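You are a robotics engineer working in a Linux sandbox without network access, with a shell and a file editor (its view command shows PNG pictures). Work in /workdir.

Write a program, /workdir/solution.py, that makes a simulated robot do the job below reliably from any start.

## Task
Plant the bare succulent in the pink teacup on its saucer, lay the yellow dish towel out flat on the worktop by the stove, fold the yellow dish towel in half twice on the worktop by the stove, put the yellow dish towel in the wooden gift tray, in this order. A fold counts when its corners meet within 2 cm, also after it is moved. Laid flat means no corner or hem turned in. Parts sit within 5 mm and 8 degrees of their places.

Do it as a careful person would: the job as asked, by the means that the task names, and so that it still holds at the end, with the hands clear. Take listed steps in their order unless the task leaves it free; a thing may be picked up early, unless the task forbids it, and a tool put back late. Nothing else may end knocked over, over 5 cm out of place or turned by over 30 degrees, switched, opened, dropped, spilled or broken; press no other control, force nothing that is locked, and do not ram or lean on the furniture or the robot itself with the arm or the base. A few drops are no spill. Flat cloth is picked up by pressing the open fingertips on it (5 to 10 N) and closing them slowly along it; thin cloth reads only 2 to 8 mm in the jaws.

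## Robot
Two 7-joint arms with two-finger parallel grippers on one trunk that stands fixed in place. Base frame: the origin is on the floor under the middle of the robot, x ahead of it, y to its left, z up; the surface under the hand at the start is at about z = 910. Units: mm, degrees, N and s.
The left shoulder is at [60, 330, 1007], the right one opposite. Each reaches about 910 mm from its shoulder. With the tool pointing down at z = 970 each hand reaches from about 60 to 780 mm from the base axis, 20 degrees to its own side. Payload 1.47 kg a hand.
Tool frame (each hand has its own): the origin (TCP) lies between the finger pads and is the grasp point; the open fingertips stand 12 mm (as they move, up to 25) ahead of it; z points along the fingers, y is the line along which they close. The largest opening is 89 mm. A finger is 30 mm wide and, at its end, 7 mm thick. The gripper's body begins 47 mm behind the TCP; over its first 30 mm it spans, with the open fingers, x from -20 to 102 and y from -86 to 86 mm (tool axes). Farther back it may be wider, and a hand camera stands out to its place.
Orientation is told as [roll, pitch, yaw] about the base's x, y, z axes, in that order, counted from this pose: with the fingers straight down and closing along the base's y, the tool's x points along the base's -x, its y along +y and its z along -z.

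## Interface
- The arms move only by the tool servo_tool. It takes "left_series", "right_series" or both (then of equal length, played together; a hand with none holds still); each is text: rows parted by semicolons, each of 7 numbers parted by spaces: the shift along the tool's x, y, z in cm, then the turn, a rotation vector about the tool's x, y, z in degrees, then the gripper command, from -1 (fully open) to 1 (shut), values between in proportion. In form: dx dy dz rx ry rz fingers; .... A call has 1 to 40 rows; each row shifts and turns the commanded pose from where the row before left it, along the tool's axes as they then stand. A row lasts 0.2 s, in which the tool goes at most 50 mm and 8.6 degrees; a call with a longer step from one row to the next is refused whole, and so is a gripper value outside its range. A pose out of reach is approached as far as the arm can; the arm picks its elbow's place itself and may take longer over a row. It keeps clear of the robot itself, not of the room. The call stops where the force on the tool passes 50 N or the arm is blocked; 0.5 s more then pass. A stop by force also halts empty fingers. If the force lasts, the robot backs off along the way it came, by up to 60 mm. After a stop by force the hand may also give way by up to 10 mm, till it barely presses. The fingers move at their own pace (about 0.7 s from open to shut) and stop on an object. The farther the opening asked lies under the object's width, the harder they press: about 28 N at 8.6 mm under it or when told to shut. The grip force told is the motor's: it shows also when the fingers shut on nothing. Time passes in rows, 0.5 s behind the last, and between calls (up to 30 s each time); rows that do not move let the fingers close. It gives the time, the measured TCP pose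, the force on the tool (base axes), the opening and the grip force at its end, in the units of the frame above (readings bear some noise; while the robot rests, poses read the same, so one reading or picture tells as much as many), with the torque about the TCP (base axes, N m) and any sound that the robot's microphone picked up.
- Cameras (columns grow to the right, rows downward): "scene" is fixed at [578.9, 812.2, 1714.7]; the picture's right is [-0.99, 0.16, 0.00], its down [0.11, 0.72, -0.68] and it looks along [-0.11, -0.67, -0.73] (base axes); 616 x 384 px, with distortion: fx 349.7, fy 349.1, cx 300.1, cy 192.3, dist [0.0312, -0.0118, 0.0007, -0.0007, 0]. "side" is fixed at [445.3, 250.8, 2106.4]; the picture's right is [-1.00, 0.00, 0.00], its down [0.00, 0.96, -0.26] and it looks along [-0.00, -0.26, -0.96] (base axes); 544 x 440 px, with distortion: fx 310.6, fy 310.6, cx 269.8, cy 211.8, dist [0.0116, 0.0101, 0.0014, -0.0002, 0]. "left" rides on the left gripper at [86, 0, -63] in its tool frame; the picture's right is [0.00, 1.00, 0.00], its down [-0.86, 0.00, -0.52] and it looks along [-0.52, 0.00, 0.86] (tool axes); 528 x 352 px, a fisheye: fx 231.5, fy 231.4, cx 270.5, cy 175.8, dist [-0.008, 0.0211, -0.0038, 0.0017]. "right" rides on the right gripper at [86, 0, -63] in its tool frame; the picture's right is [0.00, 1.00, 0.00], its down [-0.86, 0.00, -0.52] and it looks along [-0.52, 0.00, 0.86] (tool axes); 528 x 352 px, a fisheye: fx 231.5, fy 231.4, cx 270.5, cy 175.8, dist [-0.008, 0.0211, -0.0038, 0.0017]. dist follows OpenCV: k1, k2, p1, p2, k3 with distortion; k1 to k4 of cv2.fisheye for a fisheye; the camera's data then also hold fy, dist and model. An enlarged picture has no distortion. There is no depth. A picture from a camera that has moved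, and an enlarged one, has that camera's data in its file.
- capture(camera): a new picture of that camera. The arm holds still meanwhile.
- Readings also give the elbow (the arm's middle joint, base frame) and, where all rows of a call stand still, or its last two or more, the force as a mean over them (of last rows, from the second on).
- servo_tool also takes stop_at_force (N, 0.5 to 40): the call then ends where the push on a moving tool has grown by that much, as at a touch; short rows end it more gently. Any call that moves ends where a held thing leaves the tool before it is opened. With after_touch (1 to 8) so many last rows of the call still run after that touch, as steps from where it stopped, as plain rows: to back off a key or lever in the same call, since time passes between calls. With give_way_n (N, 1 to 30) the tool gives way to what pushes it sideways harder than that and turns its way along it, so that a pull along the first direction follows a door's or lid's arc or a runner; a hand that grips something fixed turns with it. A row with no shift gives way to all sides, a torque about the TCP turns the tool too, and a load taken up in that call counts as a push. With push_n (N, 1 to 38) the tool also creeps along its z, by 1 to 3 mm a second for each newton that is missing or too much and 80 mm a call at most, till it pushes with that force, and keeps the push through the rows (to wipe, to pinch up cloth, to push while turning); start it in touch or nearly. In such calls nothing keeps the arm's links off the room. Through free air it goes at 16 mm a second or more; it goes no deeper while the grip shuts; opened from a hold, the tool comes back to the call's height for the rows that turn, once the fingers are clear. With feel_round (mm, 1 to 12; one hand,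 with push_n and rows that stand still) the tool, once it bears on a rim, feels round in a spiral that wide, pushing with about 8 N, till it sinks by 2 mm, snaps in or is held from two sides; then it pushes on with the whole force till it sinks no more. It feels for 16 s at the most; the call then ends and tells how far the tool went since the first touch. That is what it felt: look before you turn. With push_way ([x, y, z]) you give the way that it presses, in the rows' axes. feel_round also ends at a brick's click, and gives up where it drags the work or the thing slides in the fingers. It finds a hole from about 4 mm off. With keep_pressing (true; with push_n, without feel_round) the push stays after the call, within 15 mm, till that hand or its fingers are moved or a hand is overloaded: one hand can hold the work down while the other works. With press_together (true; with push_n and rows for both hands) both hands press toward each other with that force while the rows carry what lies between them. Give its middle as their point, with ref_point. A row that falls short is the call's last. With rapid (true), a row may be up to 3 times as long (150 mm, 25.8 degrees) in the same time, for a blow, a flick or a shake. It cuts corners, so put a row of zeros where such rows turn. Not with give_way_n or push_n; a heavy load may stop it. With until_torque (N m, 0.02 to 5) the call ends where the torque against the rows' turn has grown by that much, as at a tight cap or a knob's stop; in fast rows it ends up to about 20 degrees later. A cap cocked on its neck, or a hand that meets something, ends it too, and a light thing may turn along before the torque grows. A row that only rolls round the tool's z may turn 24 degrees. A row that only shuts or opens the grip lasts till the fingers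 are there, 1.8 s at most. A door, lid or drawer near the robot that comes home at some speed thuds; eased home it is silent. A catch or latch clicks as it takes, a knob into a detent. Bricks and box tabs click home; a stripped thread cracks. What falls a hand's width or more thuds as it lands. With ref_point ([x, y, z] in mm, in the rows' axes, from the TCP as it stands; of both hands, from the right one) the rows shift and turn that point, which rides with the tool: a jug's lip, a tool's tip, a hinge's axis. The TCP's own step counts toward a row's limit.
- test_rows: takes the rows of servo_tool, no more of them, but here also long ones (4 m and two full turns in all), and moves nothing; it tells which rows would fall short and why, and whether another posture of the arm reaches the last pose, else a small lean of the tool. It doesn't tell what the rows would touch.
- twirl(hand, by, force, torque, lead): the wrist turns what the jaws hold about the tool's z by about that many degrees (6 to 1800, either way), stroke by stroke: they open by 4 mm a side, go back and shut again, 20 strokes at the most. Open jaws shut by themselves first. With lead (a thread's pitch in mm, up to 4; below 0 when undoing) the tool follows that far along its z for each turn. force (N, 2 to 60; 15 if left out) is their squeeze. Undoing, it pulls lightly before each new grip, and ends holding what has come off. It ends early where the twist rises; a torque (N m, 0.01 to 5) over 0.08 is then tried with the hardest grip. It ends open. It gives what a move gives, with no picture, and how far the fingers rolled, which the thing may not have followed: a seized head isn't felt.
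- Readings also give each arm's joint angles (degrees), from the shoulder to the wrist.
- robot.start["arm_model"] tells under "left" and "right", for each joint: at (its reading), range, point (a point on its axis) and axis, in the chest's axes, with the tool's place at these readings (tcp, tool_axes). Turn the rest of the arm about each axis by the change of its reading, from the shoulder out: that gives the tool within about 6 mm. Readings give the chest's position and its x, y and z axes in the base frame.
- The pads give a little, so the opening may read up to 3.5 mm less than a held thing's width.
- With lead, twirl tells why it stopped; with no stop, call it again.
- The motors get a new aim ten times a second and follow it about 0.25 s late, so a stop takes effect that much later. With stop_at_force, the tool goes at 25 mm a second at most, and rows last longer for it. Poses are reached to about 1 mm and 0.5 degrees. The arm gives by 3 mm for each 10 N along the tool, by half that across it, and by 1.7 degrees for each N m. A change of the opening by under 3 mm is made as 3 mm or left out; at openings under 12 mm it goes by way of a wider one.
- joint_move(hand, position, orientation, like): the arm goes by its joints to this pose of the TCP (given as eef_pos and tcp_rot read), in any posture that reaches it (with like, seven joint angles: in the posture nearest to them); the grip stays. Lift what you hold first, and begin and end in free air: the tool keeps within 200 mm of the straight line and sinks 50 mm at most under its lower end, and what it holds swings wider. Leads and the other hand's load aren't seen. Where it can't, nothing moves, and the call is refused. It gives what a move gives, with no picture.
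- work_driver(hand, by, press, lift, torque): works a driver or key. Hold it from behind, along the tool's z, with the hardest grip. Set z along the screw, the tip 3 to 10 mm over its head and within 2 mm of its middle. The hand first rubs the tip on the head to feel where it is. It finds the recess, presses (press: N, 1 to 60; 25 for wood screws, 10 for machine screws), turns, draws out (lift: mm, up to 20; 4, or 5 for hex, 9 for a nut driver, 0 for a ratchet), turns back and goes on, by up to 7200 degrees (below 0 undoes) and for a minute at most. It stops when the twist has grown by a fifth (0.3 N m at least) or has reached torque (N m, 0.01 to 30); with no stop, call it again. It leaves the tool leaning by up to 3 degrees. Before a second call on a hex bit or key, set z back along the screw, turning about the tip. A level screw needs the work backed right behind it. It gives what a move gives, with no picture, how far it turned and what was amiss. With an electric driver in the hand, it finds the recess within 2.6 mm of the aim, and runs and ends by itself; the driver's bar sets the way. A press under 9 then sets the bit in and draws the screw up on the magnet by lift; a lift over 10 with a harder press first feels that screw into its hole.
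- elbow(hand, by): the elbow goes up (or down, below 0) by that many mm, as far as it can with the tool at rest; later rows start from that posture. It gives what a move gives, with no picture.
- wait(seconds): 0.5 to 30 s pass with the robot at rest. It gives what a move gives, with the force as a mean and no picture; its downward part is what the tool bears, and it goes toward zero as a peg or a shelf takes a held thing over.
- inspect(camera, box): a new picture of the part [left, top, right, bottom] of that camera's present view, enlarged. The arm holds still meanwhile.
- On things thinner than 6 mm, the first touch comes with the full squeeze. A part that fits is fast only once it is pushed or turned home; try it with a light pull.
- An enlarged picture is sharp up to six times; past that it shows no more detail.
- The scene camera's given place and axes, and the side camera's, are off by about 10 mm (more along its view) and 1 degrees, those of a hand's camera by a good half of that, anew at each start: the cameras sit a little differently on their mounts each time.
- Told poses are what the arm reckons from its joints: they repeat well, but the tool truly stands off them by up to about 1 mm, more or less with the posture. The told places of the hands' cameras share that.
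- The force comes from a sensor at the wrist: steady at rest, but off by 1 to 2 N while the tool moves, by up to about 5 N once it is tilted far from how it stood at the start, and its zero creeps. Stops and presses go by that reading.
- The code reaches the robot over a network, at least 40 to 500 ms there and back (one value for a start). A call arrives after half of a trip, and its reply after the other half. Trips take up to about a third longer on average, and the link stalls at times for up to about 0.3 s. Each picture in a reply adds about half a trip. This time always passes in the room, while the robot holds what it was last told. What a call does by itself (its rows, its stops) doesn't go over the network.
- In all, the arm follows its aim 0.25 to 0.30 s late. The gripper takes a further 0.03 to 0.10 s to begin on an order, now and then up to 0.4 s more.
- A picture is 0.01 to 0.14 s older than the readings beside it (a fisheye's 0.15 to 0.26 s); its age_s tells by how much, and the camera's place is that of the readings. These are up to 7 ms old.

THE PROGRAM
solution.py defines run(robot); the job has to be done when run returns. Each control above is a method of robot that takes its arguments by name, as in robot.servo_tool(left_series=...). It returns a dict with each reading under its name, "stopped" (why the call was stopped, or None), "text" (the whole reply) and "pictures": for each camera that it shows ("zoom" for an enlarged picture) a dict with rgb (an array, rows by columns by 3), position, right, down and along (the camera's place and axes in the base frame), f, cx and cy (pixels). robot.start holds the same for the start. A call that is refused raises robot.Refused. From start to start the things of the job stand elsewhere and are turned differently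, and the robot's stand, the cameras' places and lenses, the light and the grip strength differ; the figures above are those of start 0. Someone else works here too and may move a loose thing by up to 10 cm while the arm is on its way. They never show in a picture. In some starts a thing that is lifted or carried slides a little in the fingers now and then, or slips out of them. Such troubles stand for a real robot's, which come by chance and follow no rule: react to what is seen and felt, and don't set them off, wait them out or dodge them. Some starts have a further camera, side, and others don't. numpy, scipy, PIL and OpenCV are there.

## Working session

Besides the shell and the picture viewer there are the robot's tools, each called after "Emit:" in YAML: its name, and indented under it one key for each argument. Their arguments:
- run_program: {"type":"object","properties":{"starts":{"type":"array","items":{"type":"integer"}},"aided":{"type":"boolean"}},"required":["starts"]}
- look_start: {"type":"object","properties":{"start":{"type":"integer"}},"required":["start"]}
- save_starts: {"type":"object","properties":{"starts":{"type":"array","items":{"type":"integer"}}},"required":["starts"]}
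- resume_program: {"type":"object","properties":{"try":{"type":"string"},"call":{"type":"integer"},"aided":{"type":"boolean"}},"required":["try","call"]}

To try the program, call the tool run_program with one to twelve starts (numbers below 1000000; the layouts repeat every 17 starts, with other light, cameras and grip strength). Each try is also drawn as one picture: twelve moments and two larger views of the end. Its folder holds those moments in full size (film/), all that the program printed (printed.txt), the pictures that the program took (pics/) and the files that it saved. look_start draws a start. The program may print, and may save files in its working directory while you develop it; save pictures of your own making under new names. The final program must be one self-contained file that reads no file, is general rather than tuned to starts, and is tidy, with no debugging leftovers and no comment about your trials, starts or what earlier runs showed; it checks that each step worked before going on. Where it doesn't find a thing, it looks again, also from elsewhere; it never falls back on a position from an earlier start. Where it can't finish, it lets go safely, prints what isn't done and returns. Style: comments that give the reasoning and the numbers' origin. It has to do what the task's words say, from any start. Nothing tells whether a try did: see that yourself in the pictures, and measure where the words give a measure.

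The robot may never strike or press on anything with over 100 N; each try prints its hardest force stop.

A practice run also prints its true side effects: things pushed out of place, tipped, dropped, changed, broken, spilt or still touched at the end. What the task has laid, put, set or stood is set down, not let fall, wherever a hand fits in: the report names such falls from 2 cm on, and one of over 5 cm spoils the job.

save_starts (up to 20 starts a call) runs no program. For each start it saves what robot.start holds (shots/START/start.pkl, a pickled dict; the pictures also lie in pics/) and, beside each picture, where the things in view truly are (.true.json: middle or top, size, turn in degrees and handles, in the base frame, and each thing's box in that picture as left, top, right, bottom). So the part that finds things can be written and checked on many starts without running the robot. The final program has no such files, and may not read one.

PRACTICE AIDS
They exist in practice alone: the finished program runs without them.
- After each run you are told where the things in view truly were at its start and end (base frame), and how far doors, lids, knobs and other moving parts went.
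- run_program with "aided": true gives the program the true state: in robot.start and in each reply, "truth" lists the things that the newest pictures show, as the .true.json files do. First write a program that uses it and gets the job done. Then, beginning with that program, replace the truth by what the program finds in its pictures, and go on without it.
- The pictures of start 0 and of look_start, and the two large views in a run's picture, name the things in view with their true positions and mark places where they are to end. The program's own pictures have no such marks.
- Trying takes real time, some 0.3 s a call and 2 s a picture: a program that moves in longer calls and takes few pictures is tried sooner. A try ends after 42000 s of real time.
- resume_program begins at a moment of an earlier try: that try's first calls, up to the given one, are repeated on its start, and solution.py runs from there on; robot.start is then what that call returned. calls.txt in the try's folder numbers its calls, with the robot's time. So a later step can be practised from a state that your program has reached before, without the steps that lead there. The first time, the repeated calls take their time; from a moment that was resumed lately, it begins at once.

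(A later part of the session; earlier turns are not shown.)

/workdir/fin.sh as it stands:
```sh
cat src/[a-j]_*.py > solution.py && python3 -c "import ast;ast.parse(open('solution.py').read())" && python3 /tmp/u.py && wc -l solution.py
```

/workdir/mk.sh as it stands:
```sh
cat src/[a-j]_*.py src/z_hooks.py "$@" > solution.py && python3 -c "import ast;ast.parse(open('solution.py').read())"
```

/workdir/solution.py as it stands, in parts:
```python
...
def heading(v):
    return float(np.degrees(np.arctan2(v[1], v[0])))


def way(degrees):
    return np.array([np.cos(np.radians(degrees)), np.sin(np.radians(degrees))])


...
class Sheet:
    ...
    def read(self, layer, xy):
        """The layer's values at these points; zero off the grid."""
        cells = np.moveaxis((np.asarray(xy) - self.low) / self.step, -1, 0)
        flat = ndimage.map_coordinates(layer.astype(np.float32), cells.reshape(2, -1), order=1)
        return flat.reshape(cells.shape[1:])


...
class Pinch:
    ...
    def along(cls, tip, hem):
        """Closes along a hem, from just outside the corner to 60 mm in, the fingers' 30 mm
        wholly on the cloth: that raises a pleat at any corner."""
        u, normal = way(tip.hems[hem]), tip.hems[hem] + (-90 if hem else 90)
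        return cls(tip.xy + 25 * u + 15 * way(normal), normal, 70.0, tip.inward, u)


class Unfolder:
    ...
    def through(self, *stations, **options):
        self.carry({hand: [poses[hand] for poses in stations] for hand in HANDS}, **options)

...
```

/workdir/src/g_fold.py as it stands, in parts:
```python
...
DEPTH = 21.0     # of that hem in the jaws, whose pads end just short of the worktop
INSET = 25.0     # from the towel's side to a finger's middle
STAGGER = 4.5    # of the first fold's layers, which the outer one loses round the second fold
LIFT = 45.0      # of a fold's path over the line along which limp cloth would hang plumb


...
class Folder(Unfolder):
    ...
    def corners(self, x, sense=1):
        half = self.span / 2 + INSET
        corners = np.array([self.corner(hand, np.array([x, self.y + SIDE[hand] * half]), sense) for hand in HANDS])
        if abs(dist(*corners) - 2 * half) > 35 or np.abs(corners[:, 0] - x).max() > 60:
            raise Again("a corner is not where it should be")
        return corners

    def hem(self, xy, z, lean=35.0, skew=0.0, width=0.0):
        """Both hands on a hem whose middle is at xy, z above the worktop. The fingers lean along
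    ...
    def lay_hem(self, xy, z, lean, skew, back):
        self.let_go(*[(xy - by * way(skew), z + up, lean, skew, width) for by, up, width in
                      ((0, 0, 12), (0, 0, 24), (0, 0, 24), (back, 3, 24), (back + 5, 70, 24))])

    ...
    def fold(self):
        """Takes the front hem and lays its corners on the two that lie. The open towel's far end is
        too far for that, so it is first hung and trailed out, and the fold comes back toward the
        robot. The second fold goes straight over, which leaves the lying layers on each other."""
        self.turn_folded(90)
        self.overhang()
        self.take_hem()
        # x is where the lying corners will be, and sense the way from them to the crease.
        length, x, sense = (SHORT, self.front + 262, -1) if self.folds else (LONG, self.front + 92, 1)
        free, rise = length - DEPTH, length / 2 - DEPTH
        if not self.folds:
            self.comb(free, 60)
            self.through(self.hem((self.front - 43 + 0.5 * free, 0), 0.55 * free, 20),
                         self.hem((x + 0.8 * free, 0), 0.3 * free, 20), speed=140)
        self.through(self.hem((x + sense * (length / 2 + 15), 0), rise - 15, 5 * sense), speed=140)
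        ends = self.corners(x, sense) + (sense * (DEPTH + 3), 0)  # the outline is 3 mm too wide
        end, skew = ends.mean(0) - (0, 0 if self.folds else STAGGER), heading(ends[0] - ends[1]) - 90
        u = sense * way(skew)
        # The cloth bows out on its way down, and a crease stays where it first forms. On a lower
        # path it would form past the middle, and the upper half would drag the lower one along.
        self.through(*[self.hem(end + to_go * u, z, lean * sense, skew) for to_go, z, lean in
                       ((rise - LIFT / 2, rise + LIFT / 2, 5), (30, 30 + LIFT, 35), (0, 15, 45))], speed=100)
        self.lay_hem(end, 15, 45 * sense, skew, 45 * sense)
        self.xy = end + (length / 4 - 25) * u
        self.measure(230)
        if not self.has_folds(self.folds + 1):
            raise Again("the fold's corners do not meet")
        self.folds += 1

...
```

```bash
cd /workdir && for s in 0 13 11; do echo == $s; grep -E "measure|corners|take_hem|>> f|turn_folded" runs/070_start$s/log.txt | tail -22 | cut -c1-260; done
```

```text
== 0
#234 t453 measure [434.4 302.  425.8 327.3] hems [327, 434, 302, 425] X0 sl-1 flaw 11.0 area 0.95 T 693,156,7 699,-135,2 272,-172,1 265,139,1 open 0.93 top 26 d 291 428 311 428 533 513
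#253 t477 corners [ 177.6  161.6  172.6 -156.6] T 627,157,3 620,-140,22 178,-155,-4 180,155,-10 open 0.99 top 22 d 297 443 310 447 546 530
#259 t488 take_hem depth [0 0] span 277 w [2.0, 2.0] F [array([ 0.1, -1.9,  0. ]), array([-0.3,  1.7, -0.2])] T 615,158,3 610,-139,22 193,-161,79 193,157,80 open 0.93 top 83 d 297 421 318 428 534 514
#266 t509 measure [457.1 314.7 456.3 318.9] hems [318, 457, 314, 456] X0 sl1 flaw 6.0 area 1.02 T 228,162,1 227,-150,1 679,-161,1 680,149,9 open 1.0 top 10 d 312 452 310 452 554 542
#293 t549 corners [ 173.6  154.1  179.6 -159.3] T 177,154,-6 188,-157,-17 629,-168,1 628,143,9 open 0.99 top 10 d 311 441 311 451 555 533
#299 t560 take_hem depth [0 0] span 270 w [2.0, 2.0] F [array([ 0.1, -1.2,  0. ]), array([-0.5,  0.7, -0.4])] T 189,156,85 188,-160,86 614,-169,1 615,142,9 open 0.94 top 86 d 316 434 311 432 541 528
#306 t572 corners [ 243.6  146.8  245.6 -167.7] T 524,157,206 523,-154,208 250,-168,1 247,144,1 open 0.64 top 208 d 311 342 312 344 471 455
#312 t587 measure [232.1 322.  232.6 320.3] hems [320, 232, 322, 232] X1 sl-1 flaw 7.2 area 0.53 T 238,141,1 243,-171,2 244,-168,1 252,146,1 open 0.52 top 20 d 312 3 314 14 309 317
#312 t587 >> f1ok(233,322,7)[3/14]
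#321 t605 measure [317.5 234.9 321.4 224.4] hems [224, 317, 234, 321] X0 sl3 flaw 8.8 area 0.52 T 248,-107,1 557,-124,2 554,-124,1 244,-93,1 open 0.5 top 20 d 309 3 311 14 306 314
#321 t605 turn_folded 3/14
#331 t617 corners [ 173.6  104.2  173.6 -111.8] T 179,-112,0 490,-114,2 487,-113,1 176,-98,-6 open 0.5 top 20 d 311 3 311 15 308 314
#337 t626 take_hem depth [0 0] span 166 w [2.9, 2.9] F [array([ 0. , -1.4,  0.2]), array([-0.5,  0.7, -0.2])] T 190,-114,84 469,-101,2 465,-103,1 189,-99,84 open 0.44 top 92 d 291 4 288 15 287 291
#342 t629 corners [ 468.6  124.8  469.6 -101.8] T 284,-108,136 468,-102,2 464,-103,1 284,-93,139 open 0.31 top 149 d 227 4 227 15 225 229
#348 t643 measure [165.4 231.6 159.5 232.1] hems [232, 165, 231, 159] X1 sl3 flaw 6.7 area 0.27 T 465,-98,6 462,-102,2 458,-103,1 464,-83,13 open 0.26 top 18 d 6 4 24 16 9 22
#348 t643 >> f2ok(165,232,7)[4/16/6/24/9/22]
#356 t660 measure [232.1 158.3 230.9 163.7] hems [163, 232, 158, 230] X0 sl3 flaw 6.1 area 0.26 T 297,-79,5 292,-76,2 291,-73,1 311,-79,12 open 0.26 top 17 d 6 3 23 15 9 21
#356 t660 turn_folded 3/15/6/23/9/21
#376 t700 corners [172.2  80.  172.6 -75.8] T 178,-79,3 177,-77,-7 176,-73,-8 193,-78,9 open 0.26 top 16 d 10 4 24 16 12 22
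#382 t709 take_hem depth [0 0] span 102 w [6.4, 4.4] F [array([-0.1, -1.2,  0.1]), array([-0.5,  0.7,  0. ])] T 188,-79,86 186,-76,87 187,-73,85 195,-78,78 open 0.22 top 90 d 3 3 11 10 6 12
#391 t731 measure [224.6 167.1 237.6 167.1] hems [167, 224, 167, 237] X0 sl-0 flaw 7.8 area 0.27 T 365,145,13 363,146,9 361,149,8 379,146,16 open 0.25 top 34 d 4 3 19 14 7 17
#391 t731 >> f2ok(167,238,8)[3/14/4/19/7/17]
== 13
#128 t213 measure [434.8 307.9 437.4 326.4] hems [326, 434, 307, 437] X0 sl-6 flaw 7.5 area 0.98 T 667,170,3 700,-141,1 275,-206,1 246,110,2 open 0.95 top 28 d 312 429 317 425 543 518
#148 t240 corners [ 175.5  163.2  177.3 -156.2] T 629,169,1 629,-143,1 178,-155,-7 177,161,-2 open 0.98 top 7 d 312 451 316 452 555 544
#154 t250 take_hem depth [0 0] span 274 w [2.0, 2.0] F [array([-0.3, -0.6, -0.1]), array([-0.1,  2.4,  0.1])] T 614,170,1 618,-141,1 190,-156,84 188,160,87 open 0.93 top 87 d 311 436 316 434 541 531
#161 t272 measure [458.  314.5 458.8 323.5] hems [323, 458, 314, 458] X0 sl-0 flaw 4.9 area 1.04 T 228,164,1 228,-153,4 683,-159,3 684,156,1 open 1.0 top 5 d 317 455 315 456 557 550
#188 t309 corners [ 174.3  161.3  182.4 -157.8] T 176,161,-8 180,-156,-13 630,-161,2 630,155,1 open 0.99 top 4 d 317 450 316 454 556 547
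#194 t320 take_hem depth [0 0] span 271 w [2.0, 2.0] F [array([ 0.1, -0.6,  0.1]), array([-0.3,  2.4, -0.1])] T 188,162,85 189,-156,85 617,-161,2 617,155,1 open 0.95 top 85 d 318 436 316 437 543 535
#201 t332 corners [ 244.3  155.6  243.4 -162.6] T 522,156,209 523,-155,207 244,-163,1 245,155,1 open 0.65 top 209 d 311 346 318 346 471 464
#207 t346 measure [226.8 323.3 236.1 327.5] hems [327, 226, 323, 236] X1 sl0 flaw 8.7 area 0.53 T 240,149,2 243,-166,5 240,-162,1 251,155,1 open 0.51 top 20 d 315 6 317 12 311 321
#207 t346 >> f1ok(236,327,9)[6/12]
#215 t362 measure [324.  230.  319.8 230.8] hems [230, 324, 229, 319] X0 sl4 flaw 8.3 area 0.52 T 245,-110,2 558,-121,4 555,-124,1 239,-99,2 open 0.52 top 20 d 313 5 316 12 310 319
#215 t362 turn_folded 5/12
#225 t375 corners [ 172.5  104.4  175.3 -115.2] T 180,-116,2 493,-109,4 490,-111,1 174,-105,-5 open 0.52 top 20 d 313 4 316 14 310 319
#231 t384 take_hem depth [0 0] span 167 w [2.6, 2.6] F [array([ 0.5, -0.4,  0.2]), array([ 0.1,  1.8, -0.2])] T 190,-115,84 472,-102,4 465,-107,1 187,-103,87 open 0.45 top 94 d 293 9 291 12 287 296
#236 t387 corners [ 477.8  123.6  475.3 -107.1] T 283,-107,137 470,-102,4 463,-108,1 282,-95,144 open 0.32 top 145 d 229 9 231 13 225 234
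#242 t401 measure [163.3 235.7 160.9 232. ] hems [232, 163, 235, 160] X1 sl1 flaw 9.6 area 0.27 T 474,-100,5 466,-102,2 459,-107,1 478,-90,5 open 0.26 top 22 d 8 8 25 10 17 17
#242 t401 >> f2ok(163,236,10)[8/10/8/25/17/17]
#250 t418 measure [237.4 161.6 229.6 162.7] hems [162, 237, 161, 229] X0 sl5 flaw 11.3 area 0.27 T 299,-76,4 296,-67,2 292,-60,1 309,-78,5 open 0.28 top 22 d 9 8 25 10 17 17
#250 t418 turn_folded 8/10/9/25/17/17
#270 t457 corners [169.6  81.3 178.3 -69.4] T 181,-74,4 178,-66,2 177,-59,-11 187,-74,6 open 0.26 top 20 d 8 14 24 6 21 12
#276 t466 take_hem depth [0 0] span 96 w [6.3, 4.3] F [array([ 0. , -1.5, -0.1]), array([0. , 2.8, 0.1])] T 191,-73,81 189,-64,83 187,-57,85 194,-72,80 open 0.22 top 98 d 9 7 17 3 16 9
#285 t489 measure [242.9 167.2 235.5 168.3] hems [168, 242, 167, 235] X0 sl-0 flaw 10.1 area 0.28 T 365,150,10 362,157,9 358,163,8 369,150,12 open 0.26 top 30 d 7 7 17 4 14 10
#285 t489 >> f2ok(168,243,10)[7/4/7/17/14/10]
== 11
#130 t227 measure [441.3 304.2 429.9 326.7] hems [326, 441, 304, 429] X0 sl-0 flaw 16.3 area 0.98 T 705,159,1 707,-135,1 274,-162,11 267,151,2 open 0.94 top 20 d 294 433 313 438 537 524
#149 t255 corners [ 174.8  164.1  175.9 -157.3] T 627,164,1 624,-146,13 175,-150,1 176,163,-6 open 0.99 top 13 d 310 449 313 451 550 544
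#155 t266 take_hem depth [0 0] span 275 w [2.0, 2.0] F [array([ 0. , -1.3, -0.1]), array([-0.2,  0.7,  0.3])] T 615,166,1 613,-143,14 192,-154,81 188,162,86 open 0.94 top 86 d 309 426 316 435 536 528
#162 t287 measure [458.6 315.6 456.5 321.1] hems [321, 458, 315, 456] X0 sl1 flaw 5.9 area 1.03 T 231,171,1 228,-144,1 681,-155,1 685,156,1 open 0.99 top 9 d 315 453 311 454 555 546
#189 t328 corners [ 173.5  158.2  179.3 -158.5] T 178,158,-5 183,-155,-16 625,-168,1 631,144,1 open 0.99 top 8 d 313 442 312 453 553 538
#195 t338 take_hem depth [0 0] span 271 w [2.0, 2.0] F [array([-0.1, -1.7, -0.6]), array([0. , 0.9, 0.1])] T 189,161,84 185,-154,90 607,-172,1 616,141,1 open 0.95 top 90 d 315 431 313 435 540 529
#202 t350 corners [ 253.6  139.8  262.  -178.5] T 524,158,206 522,-152,214 269,-175,9 253,138,1 open 0.62 top 214 d 310 326 313 340 463 449
#208 t364 measure [229.7 325.4 233.3 321.4] hems [321, 229, 325, 233] X1 sl0 flaw 5.3 area 0.53 T 259,138,3 257,-175,9 256,-175,7 262,138,1 open 0.52 top 9 d 313 2 313 3 313 313
#208 t364 >> f1ok(233,325,5)[2/3]
#217 t382 measure [320.4 231.  322.2 232.5] hems [232, 320, 231, 322] X0 sl3 flaw 4.8 area 0.53 T 245,-106,3 556,-121,8 556,-123,7 245,-103,1 open 0.51 top 8 d 311 2 311 3 311 311
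#217 t382 turn_folded 2/3
#227 t394 corners [ 171.5  114.2  173.5 -116.2] T 175,-114,-3 488,-112,9 488,-114,7 176,-111,-5 open 0.51 top 9 d 313 2 312 3 313 312
#233 t404 take_hem depth [0 0] span 180 w [2.8, 2.8] F [array([-0.1, -1. , -0.5]), array([ 0.1,  0.4, -0.3])] T 187,-113,88 466,-115,7 466,-116,5 188,-110,85 open 0.48 top 89 d 290 2 289 4 291 288
#238 t406 corners [ 477.5  112.9  474.5 -118.9] T 284,-110,143 466,-115,7 466,-116,6 283,-107,142 open 0.33 top 144 d 227 1 228 3 227 227
#244 t420 measure [164.8 227.1 158.8 239.1] hems [239, 164, 227, 158] X1 sl0 flaw 6.2 area 0.27 T 478,-113,3 466,-115,3 467,-117,1 472,-111,5 open 0.26 top 26 d 12 3 8 6 11 7
#244 t420 >> f2ok(165,239,6)[3/6/12/8/11/7]
#252 t437 measure [232.2 158.  232.3 164.3] hems [164, 232, 158, 232] X0 sl1 flaw 9.2 area 0.27 T 301,-80,3 299,-68,3 297,-69,1 303,-74,5 open 0.26 top 28 d 12 3 8 6 11 7
#252 t437 turn_folded 3/6/12/8/11/7
#272 t478 corners [168.4  79.  175.5 -73.7] T 178,-78,-1 176,-65,-5 175,-66,-7 178,-73,5 open 0.26 top 26 d 13 2 14 7 13 12
#278 t488 take_hem depth [0 0] span 101 w [6.5, 4.5] F [array([ 0.5, -0.5, -0.6]), array([0. , 0.3, 0.2])] T 190,-80,82 188,-67,83 188,-69,81 190,-73,83 open 0.22 top 91 d 13 2 4 7 11 6
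#288 t515 measure [241.2 169.8 235.4 172. ] hems [172, 241, 169, 235] X0 sl-4 flaw 11.5 area 0.29 T 370,143,10 367,154,9 362,154,8 370,149,12 open 0.27 top 28 d 11 5 10 6 13 6
#288 t515 >> f2ok(172,241,11)[5/6/11/10/13/6]
```

```bash
cd /workdir && cat > t47.py <<'EOF'
import glob,re,sys
import numpy as np
np.set_printoptions(precision=0,suppress=True,linewidth=220,formatter={'float':lambda v:f'{v:4.0f}'})
def T(l): return np.array([[float(x) for x in c.split(',')] for c in re.search(r' T (.*?) open',l).group(1).split()])
def M(l): return np.array([float(x) for x in l.split('[')[1].split(']')[0].split()]).reshape(2,2)
R=[]
for d in sorted(glob.glob('runs/*/log.txt')):
    if int(d[5:8])<int(sys.argv[1]): continue
    L=[l for l in open(d) if ' T ' in l or '>> f2' in l]
    for i,l in enumerate(L):
        if ('>> f2' in l) and i>4 and ' corners ' in L[i-2] and 'measure' in L[i-1] and 'take_hem' in L[i-3]:
            m=M(L[i-2]); m0=M(L[i-4]); span=float(re.search(r'span (\d+)',L[i-3]).group(1))
            B,A=T(L[i-2]),T(L[i-1])
            order=np.argsort(B[:,2]); ly=sorted(order[:2],key=lambda k:B[k,1]); up=sorted(order[2:],key=lambda k:B[k,1])
            cy=m[:,1].mean()
            D=np.linalg.norm(A[:,None]-A[None],axis=-1).max()
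            row=np.r_[m0[0,1]-m0[1,1],m[0,1]-m[1,1],span+50, B[up[0],1]+span/2, m[1,1]-B[ly[0],1], A[ly[0],1]-B[ly[0],1], A[up[0],1]-(cy+B[up[0],1]), A[up[0],1]-A[ly[0],1], A[up,1].mean()-A[ly,1].mean(), A[up,0]-A[ly,0].mean(), A[ly[1],0]-A[ly[0],0], A[up,2], D]
            R.append(row); print(f'{d[5:-8]:12}','widths',row[:3],'inset',row[3:4],'seen',row[4:5],'dragy',row[5:6],'laid',row[6:7],'outer dy',row[7:8],'mean dy',row[8:9],'dx',row[9:12],'z',row[12:14],'max',row[14:])
R=np.array(R); print(np.round(R.mean(0),1).tolist()); print(np.round(R.std(0),1).tolist())
EOF
python3 t47.py 53
```

```text
053_start1   widths [ 230  229  231] inset [ -20] seen [  -0] dragy [   0] laid [  -2] outer dy [   1] mean dy [   3] dx [   7    3   -2] z [   4    6] max [   8]
053_start10  widths [ 229  230  229] inset [ -22] seen [   0] dragy [   1] laid [  -2] outer dy [   1] mean dy [  -1] dx [   6    4   -1] z [   7    9] max [  10]
053_start12  widths [ 228  230  230] inset [ -21] seen [   2] dragy [   0] laid [  -1] outer dy [   5] mean dy [   2] dx [   6   10    1] z [   5    3] max [  11]
053_start13  widths [ 230  229  228] inset [ -22] seen [   1] dragy [  -3] laid [  -1] outer dy [   6] mean dy [   4] dx [  10    1    4] z [   5    7] max [  13]
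053_start15  widths [ 228  228  227] inset [ -24] seen [   0] dragy [   0] laid [  -1] outer dy [   2] mean dy [   1] dx [   4   -6    3] z [   2    5] max [  11]
053_start16  widths [ 226  222  225] inset [ -22] seen [  -2] dragy [   1] laid [   6] outer dy [   4] mean dy [   3] dx [   4   -4    0] z [   4    6] max [   8]
053_start2   widths [ 230  229  229] inset [ -22] seen [   0] dragy [  -1] laid [  -1] outer dy [   3] mean dy [   2] dx [   9   -3    6] z [   6    8] max [  13]
053_start4   widths [ 230  232  229] inset [ -22] seen [  -7] dragy [   0] laid [  -4] outer dy [  -6] mean dy [  -8] dx [  -2   -8    5] z [   3    6] max [  15]
053_start6   widths [ 226  226  227] inset [ -24] seen [   3] dragy [  -1] laid [   0] outer dy [   5] mean dy [   4] dx [  13   -4    8] z [   3    6] max [  18]
053_start8   widths [ 229  228  228] inset [ -23] seen [  -2] dragy [   0] laid [   2] outer dy [   2] mean dy [   2] dx [  10   -2   -5] z [  10   10] max [  15]
053_start9   widths [ 230  231  231] inset [ -18] seen [  -2] dragy [   0] laid [  -1] outer dy [   4] mean dy [   2] dx [  10    7    0] z [   3    8] max [  11]
056_start17  widths [ 229  227  230] inset [ -21] seen [   3] dragy [   0] laid [  -1] outer dy [   4] mean dy [   4] dx [   6   -2    2] z [   5    7] max [   9]
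056_start19  widths [ 230  230  229] inset [ -24] seen [  -2] dragy [   0] laid [  -1] outer dy [  -1] mean dy [   1] dx [   2   -4    1] z [   7    9] max [   9]
056_start22  widths [ 228  226  227] inset [ -22] seen [   2] dragy [  -1] laid [  -4] outer dy [   2] mean dy [   0] dx [  -6    4    5] z [   7    7] max [  10]
056_start23  widths [ 215  226  212] inset [ -30] seen [   2] dragy [   0] laid [   0] outer dy [   4] mean dy [   8] dx [   6    8    1] z [   4    8] max [  17]
056_start24  widths [ 229  225  229] inset [ -24] seen [   2] dragy [   0] laid [   0] outer dy [   2] mean dy [   3] dx [   2   -5   -2] z [   8    9] max [  11]
056_start25  widths [ 227  226  226] inset [ -24] seen [   2] dragy [   0] laid [  -2] outer dy [   1] mean dy [   1] dx [   2   -2   -1] z [   5    6] max [   5]
056_start26  widths [ 231  228  231] inset [ -20] seen [  -0] dragy [   0] laid [  -2] outer dy [   2] mean dy [   2] dx [   2   -0   -3] z [   4    7] max [   7]
056_start28  widths [ 229  226  229] inset [ -22] seen [   2] dragy [   0] laid [  -1] outer dy [   3] mean dy [   4] dx [   8    4   -3] z [   3    5] max [   9]
056_start31  widths [ 230  229  229] inset [ -18] seen [   1] dragy [   0] laid [  -3] outer dy [   4] mean dy [   3] dx [   4    4   -7] z [   4    6] max [   9]
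056_start32  widths [ 232  229  231] inset [ -18] seen [   1] dragy [   0] laid [  -1] outer dy [   5] mean dy [   5] dx [   8    2   -4] z [   5    7] max [  11]
056_start33  widths [ 228  225  227] inset [ -24] seen [   4] dragy [   1] laid [  -1] outer dy [   1] mean dy [   2] dx [   4    2   -6] z [   4    6] max [   8]
064_start72  widths [ 229  228  228] inset [ -22] seen [   1] dragy [  -1] laid [  -3] outer dy [   2] mean dy [   1] dx [   2   -2   -7] z [   6    7] max [   8]
065_start58  widths [ 220  230  220] inset [ -23] seen [  -2] dragy [   1] laid [  -1] outer dy [   3] mean dy [   9] dx [   6    8    3] z [   2    6] max [  20]
070_start0   widths [ 216  227  216] inset [ -25] seen [   1] dragy [   0] laid [  -2] outer dy [   5] mean dy [  12] dx [   5    4    4] z [   6   13] max [  24]
070_start1   widths [ 231  230  228] inset [ -25] seen [  -1] dragy [  -1] laid [  -1] outer dy [   0] mean dy [   1] dx [   0   -4   -1] z [   4    6] max [   6]
070_start11  widths [ 230  232  230] inset [ -20] seen [  -3] dragy [  -1] laid [   0] outer dy [   4] mean dy [   4] dx [  12    6   -1] z [   3    5] max [  12]
070_start13  widths [ 220  231  217] inset [ -24] seen [   1] dragy [   1] laid [  -1] outer dy [   7] mean dy [  10] dx [  12   16    7] z [   5    5] max [  26]
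070_start2   widths [ 230  228  229] inset [ -22] seen [   1] dragy [   0] laid [   1] outer dy [   4] mean dy [   3] dx [  10    0   -4] z [   6    7] max [  13]
070_start5   widths [ 228  227  225] inset [ -24] seen [   2] dragy [   0] laid [   1] outer dy [   4] mean dy [   2] dx [  -3   -4   -4] z [   4    6] max [   8]
070_start6   widths [ 227  227  227] inset [ -24] seen [   3] dragy [   0] laid [  -2] outer dy [   2] mean dy [   1] dx [   4    2   -3] z [   3    6] max [   6]
070_start77  widths [ 229  229  227] inset [ -22] seen [  -2] dragy [   0] laid [  -2] outer dy [   0] mean dy [  -0] dx [   4    1   -6] z [   4   12] max [  12]
[227.6, 228.1, 226.9, -22.4, 0.4, -0.1, -1.0, 2.7, 2.7, 5.2, 1.1, -0.3, 4.7, 7.0, 11.7]
[4.1, 2.2, 4.4, 2.3, 2.1, 0.8, 1.8, 2.4, 3.4, 4.2, 5.1, 4.1, 1.8, 2.0, 4.8]
```

```bash
cd /workdir && python3 - <<'EOF'
p='src/g_fold.py'; s=open(p).read()
s=s.replace('''LIFT = 45.0      # of a fold's path over the line along which limp cloth would hang plumb
''','''LIFT = 35.0, 45.0        # of each fold's path over the line along which limp cloth would hang plumb
SPRING = (5, 2), (3, 3)  # of each fold's left and right corner, onward, as the jaws open
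''')
old=s[s.index("        ends = self.corners(x, sense) + (sense * (DEPTH + 3), 0)"):s.index("        self.lay_hem(end, 15, 45 * sense, skew, 45 * sense)")]
new='''        ends = self.corners(x, sense)
        ends[:, 0] += sense * np.add(DEPTH + 3, SPRING[self.folds])  # the outline is 3 mm too wide
        skew = heading(ends[0] - ends[1]) - 90
        # A first crease that stands up shortens its end of the doubled towel by some 10 mm. So the
        # second fold is matched on the right, where the towel's own corners are.
        end = ends[1] + (self.span / 2 + INSET - 2) * way(skew + 90) if self.folds else ends.mean(0) - (0, STAGGER)
        u, lift = sense * way(skew), LIFT[self.folds]
        # The cloth bows out on its way down, and a crease stays where it first forms. On a lower
        # path it would form past the middle, and the upper half would drag the lower one along.
        self.through(*[self.hem(end + to_go * u, z, lean * sense, skew) for to_go, z, lean in
                       ((rise - lift / 2, rise + lift / 2, 5), (30, 30 + lift, 35), (0, 15, 45))], speed=100)
'''
s=s.replace(old,new)
open(p,'w').write(s)
EOF
sh fin.sh && awk 'length>120' solution.py | wc -l && sh mk.sh && sed -n 1,12p src/g_fold.py
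```

```text
1819 solution.py
0


OVERHANG = 22.0  # of a hem past the worktop's front: more would droop out of the finger's way
DEPTH = 21.0     # of that hem in the jaws, whose pads end just short of the worktop
INSET = 25.0     # from the towel's side to a finger's middle
STAGGER = 4.5    # of the first fold's layers, which the outer one loses round the second fold
LIFT = 35.0, 45.0        # of each fold's path over the line along which limp cloth would hang plumb
SPRING = (5, 2), (3, 3)  # of each fold's left and right corner, onward, as the jaws open


def turned(xy, about, degrees):
    cos, sin = way(degrees)
```

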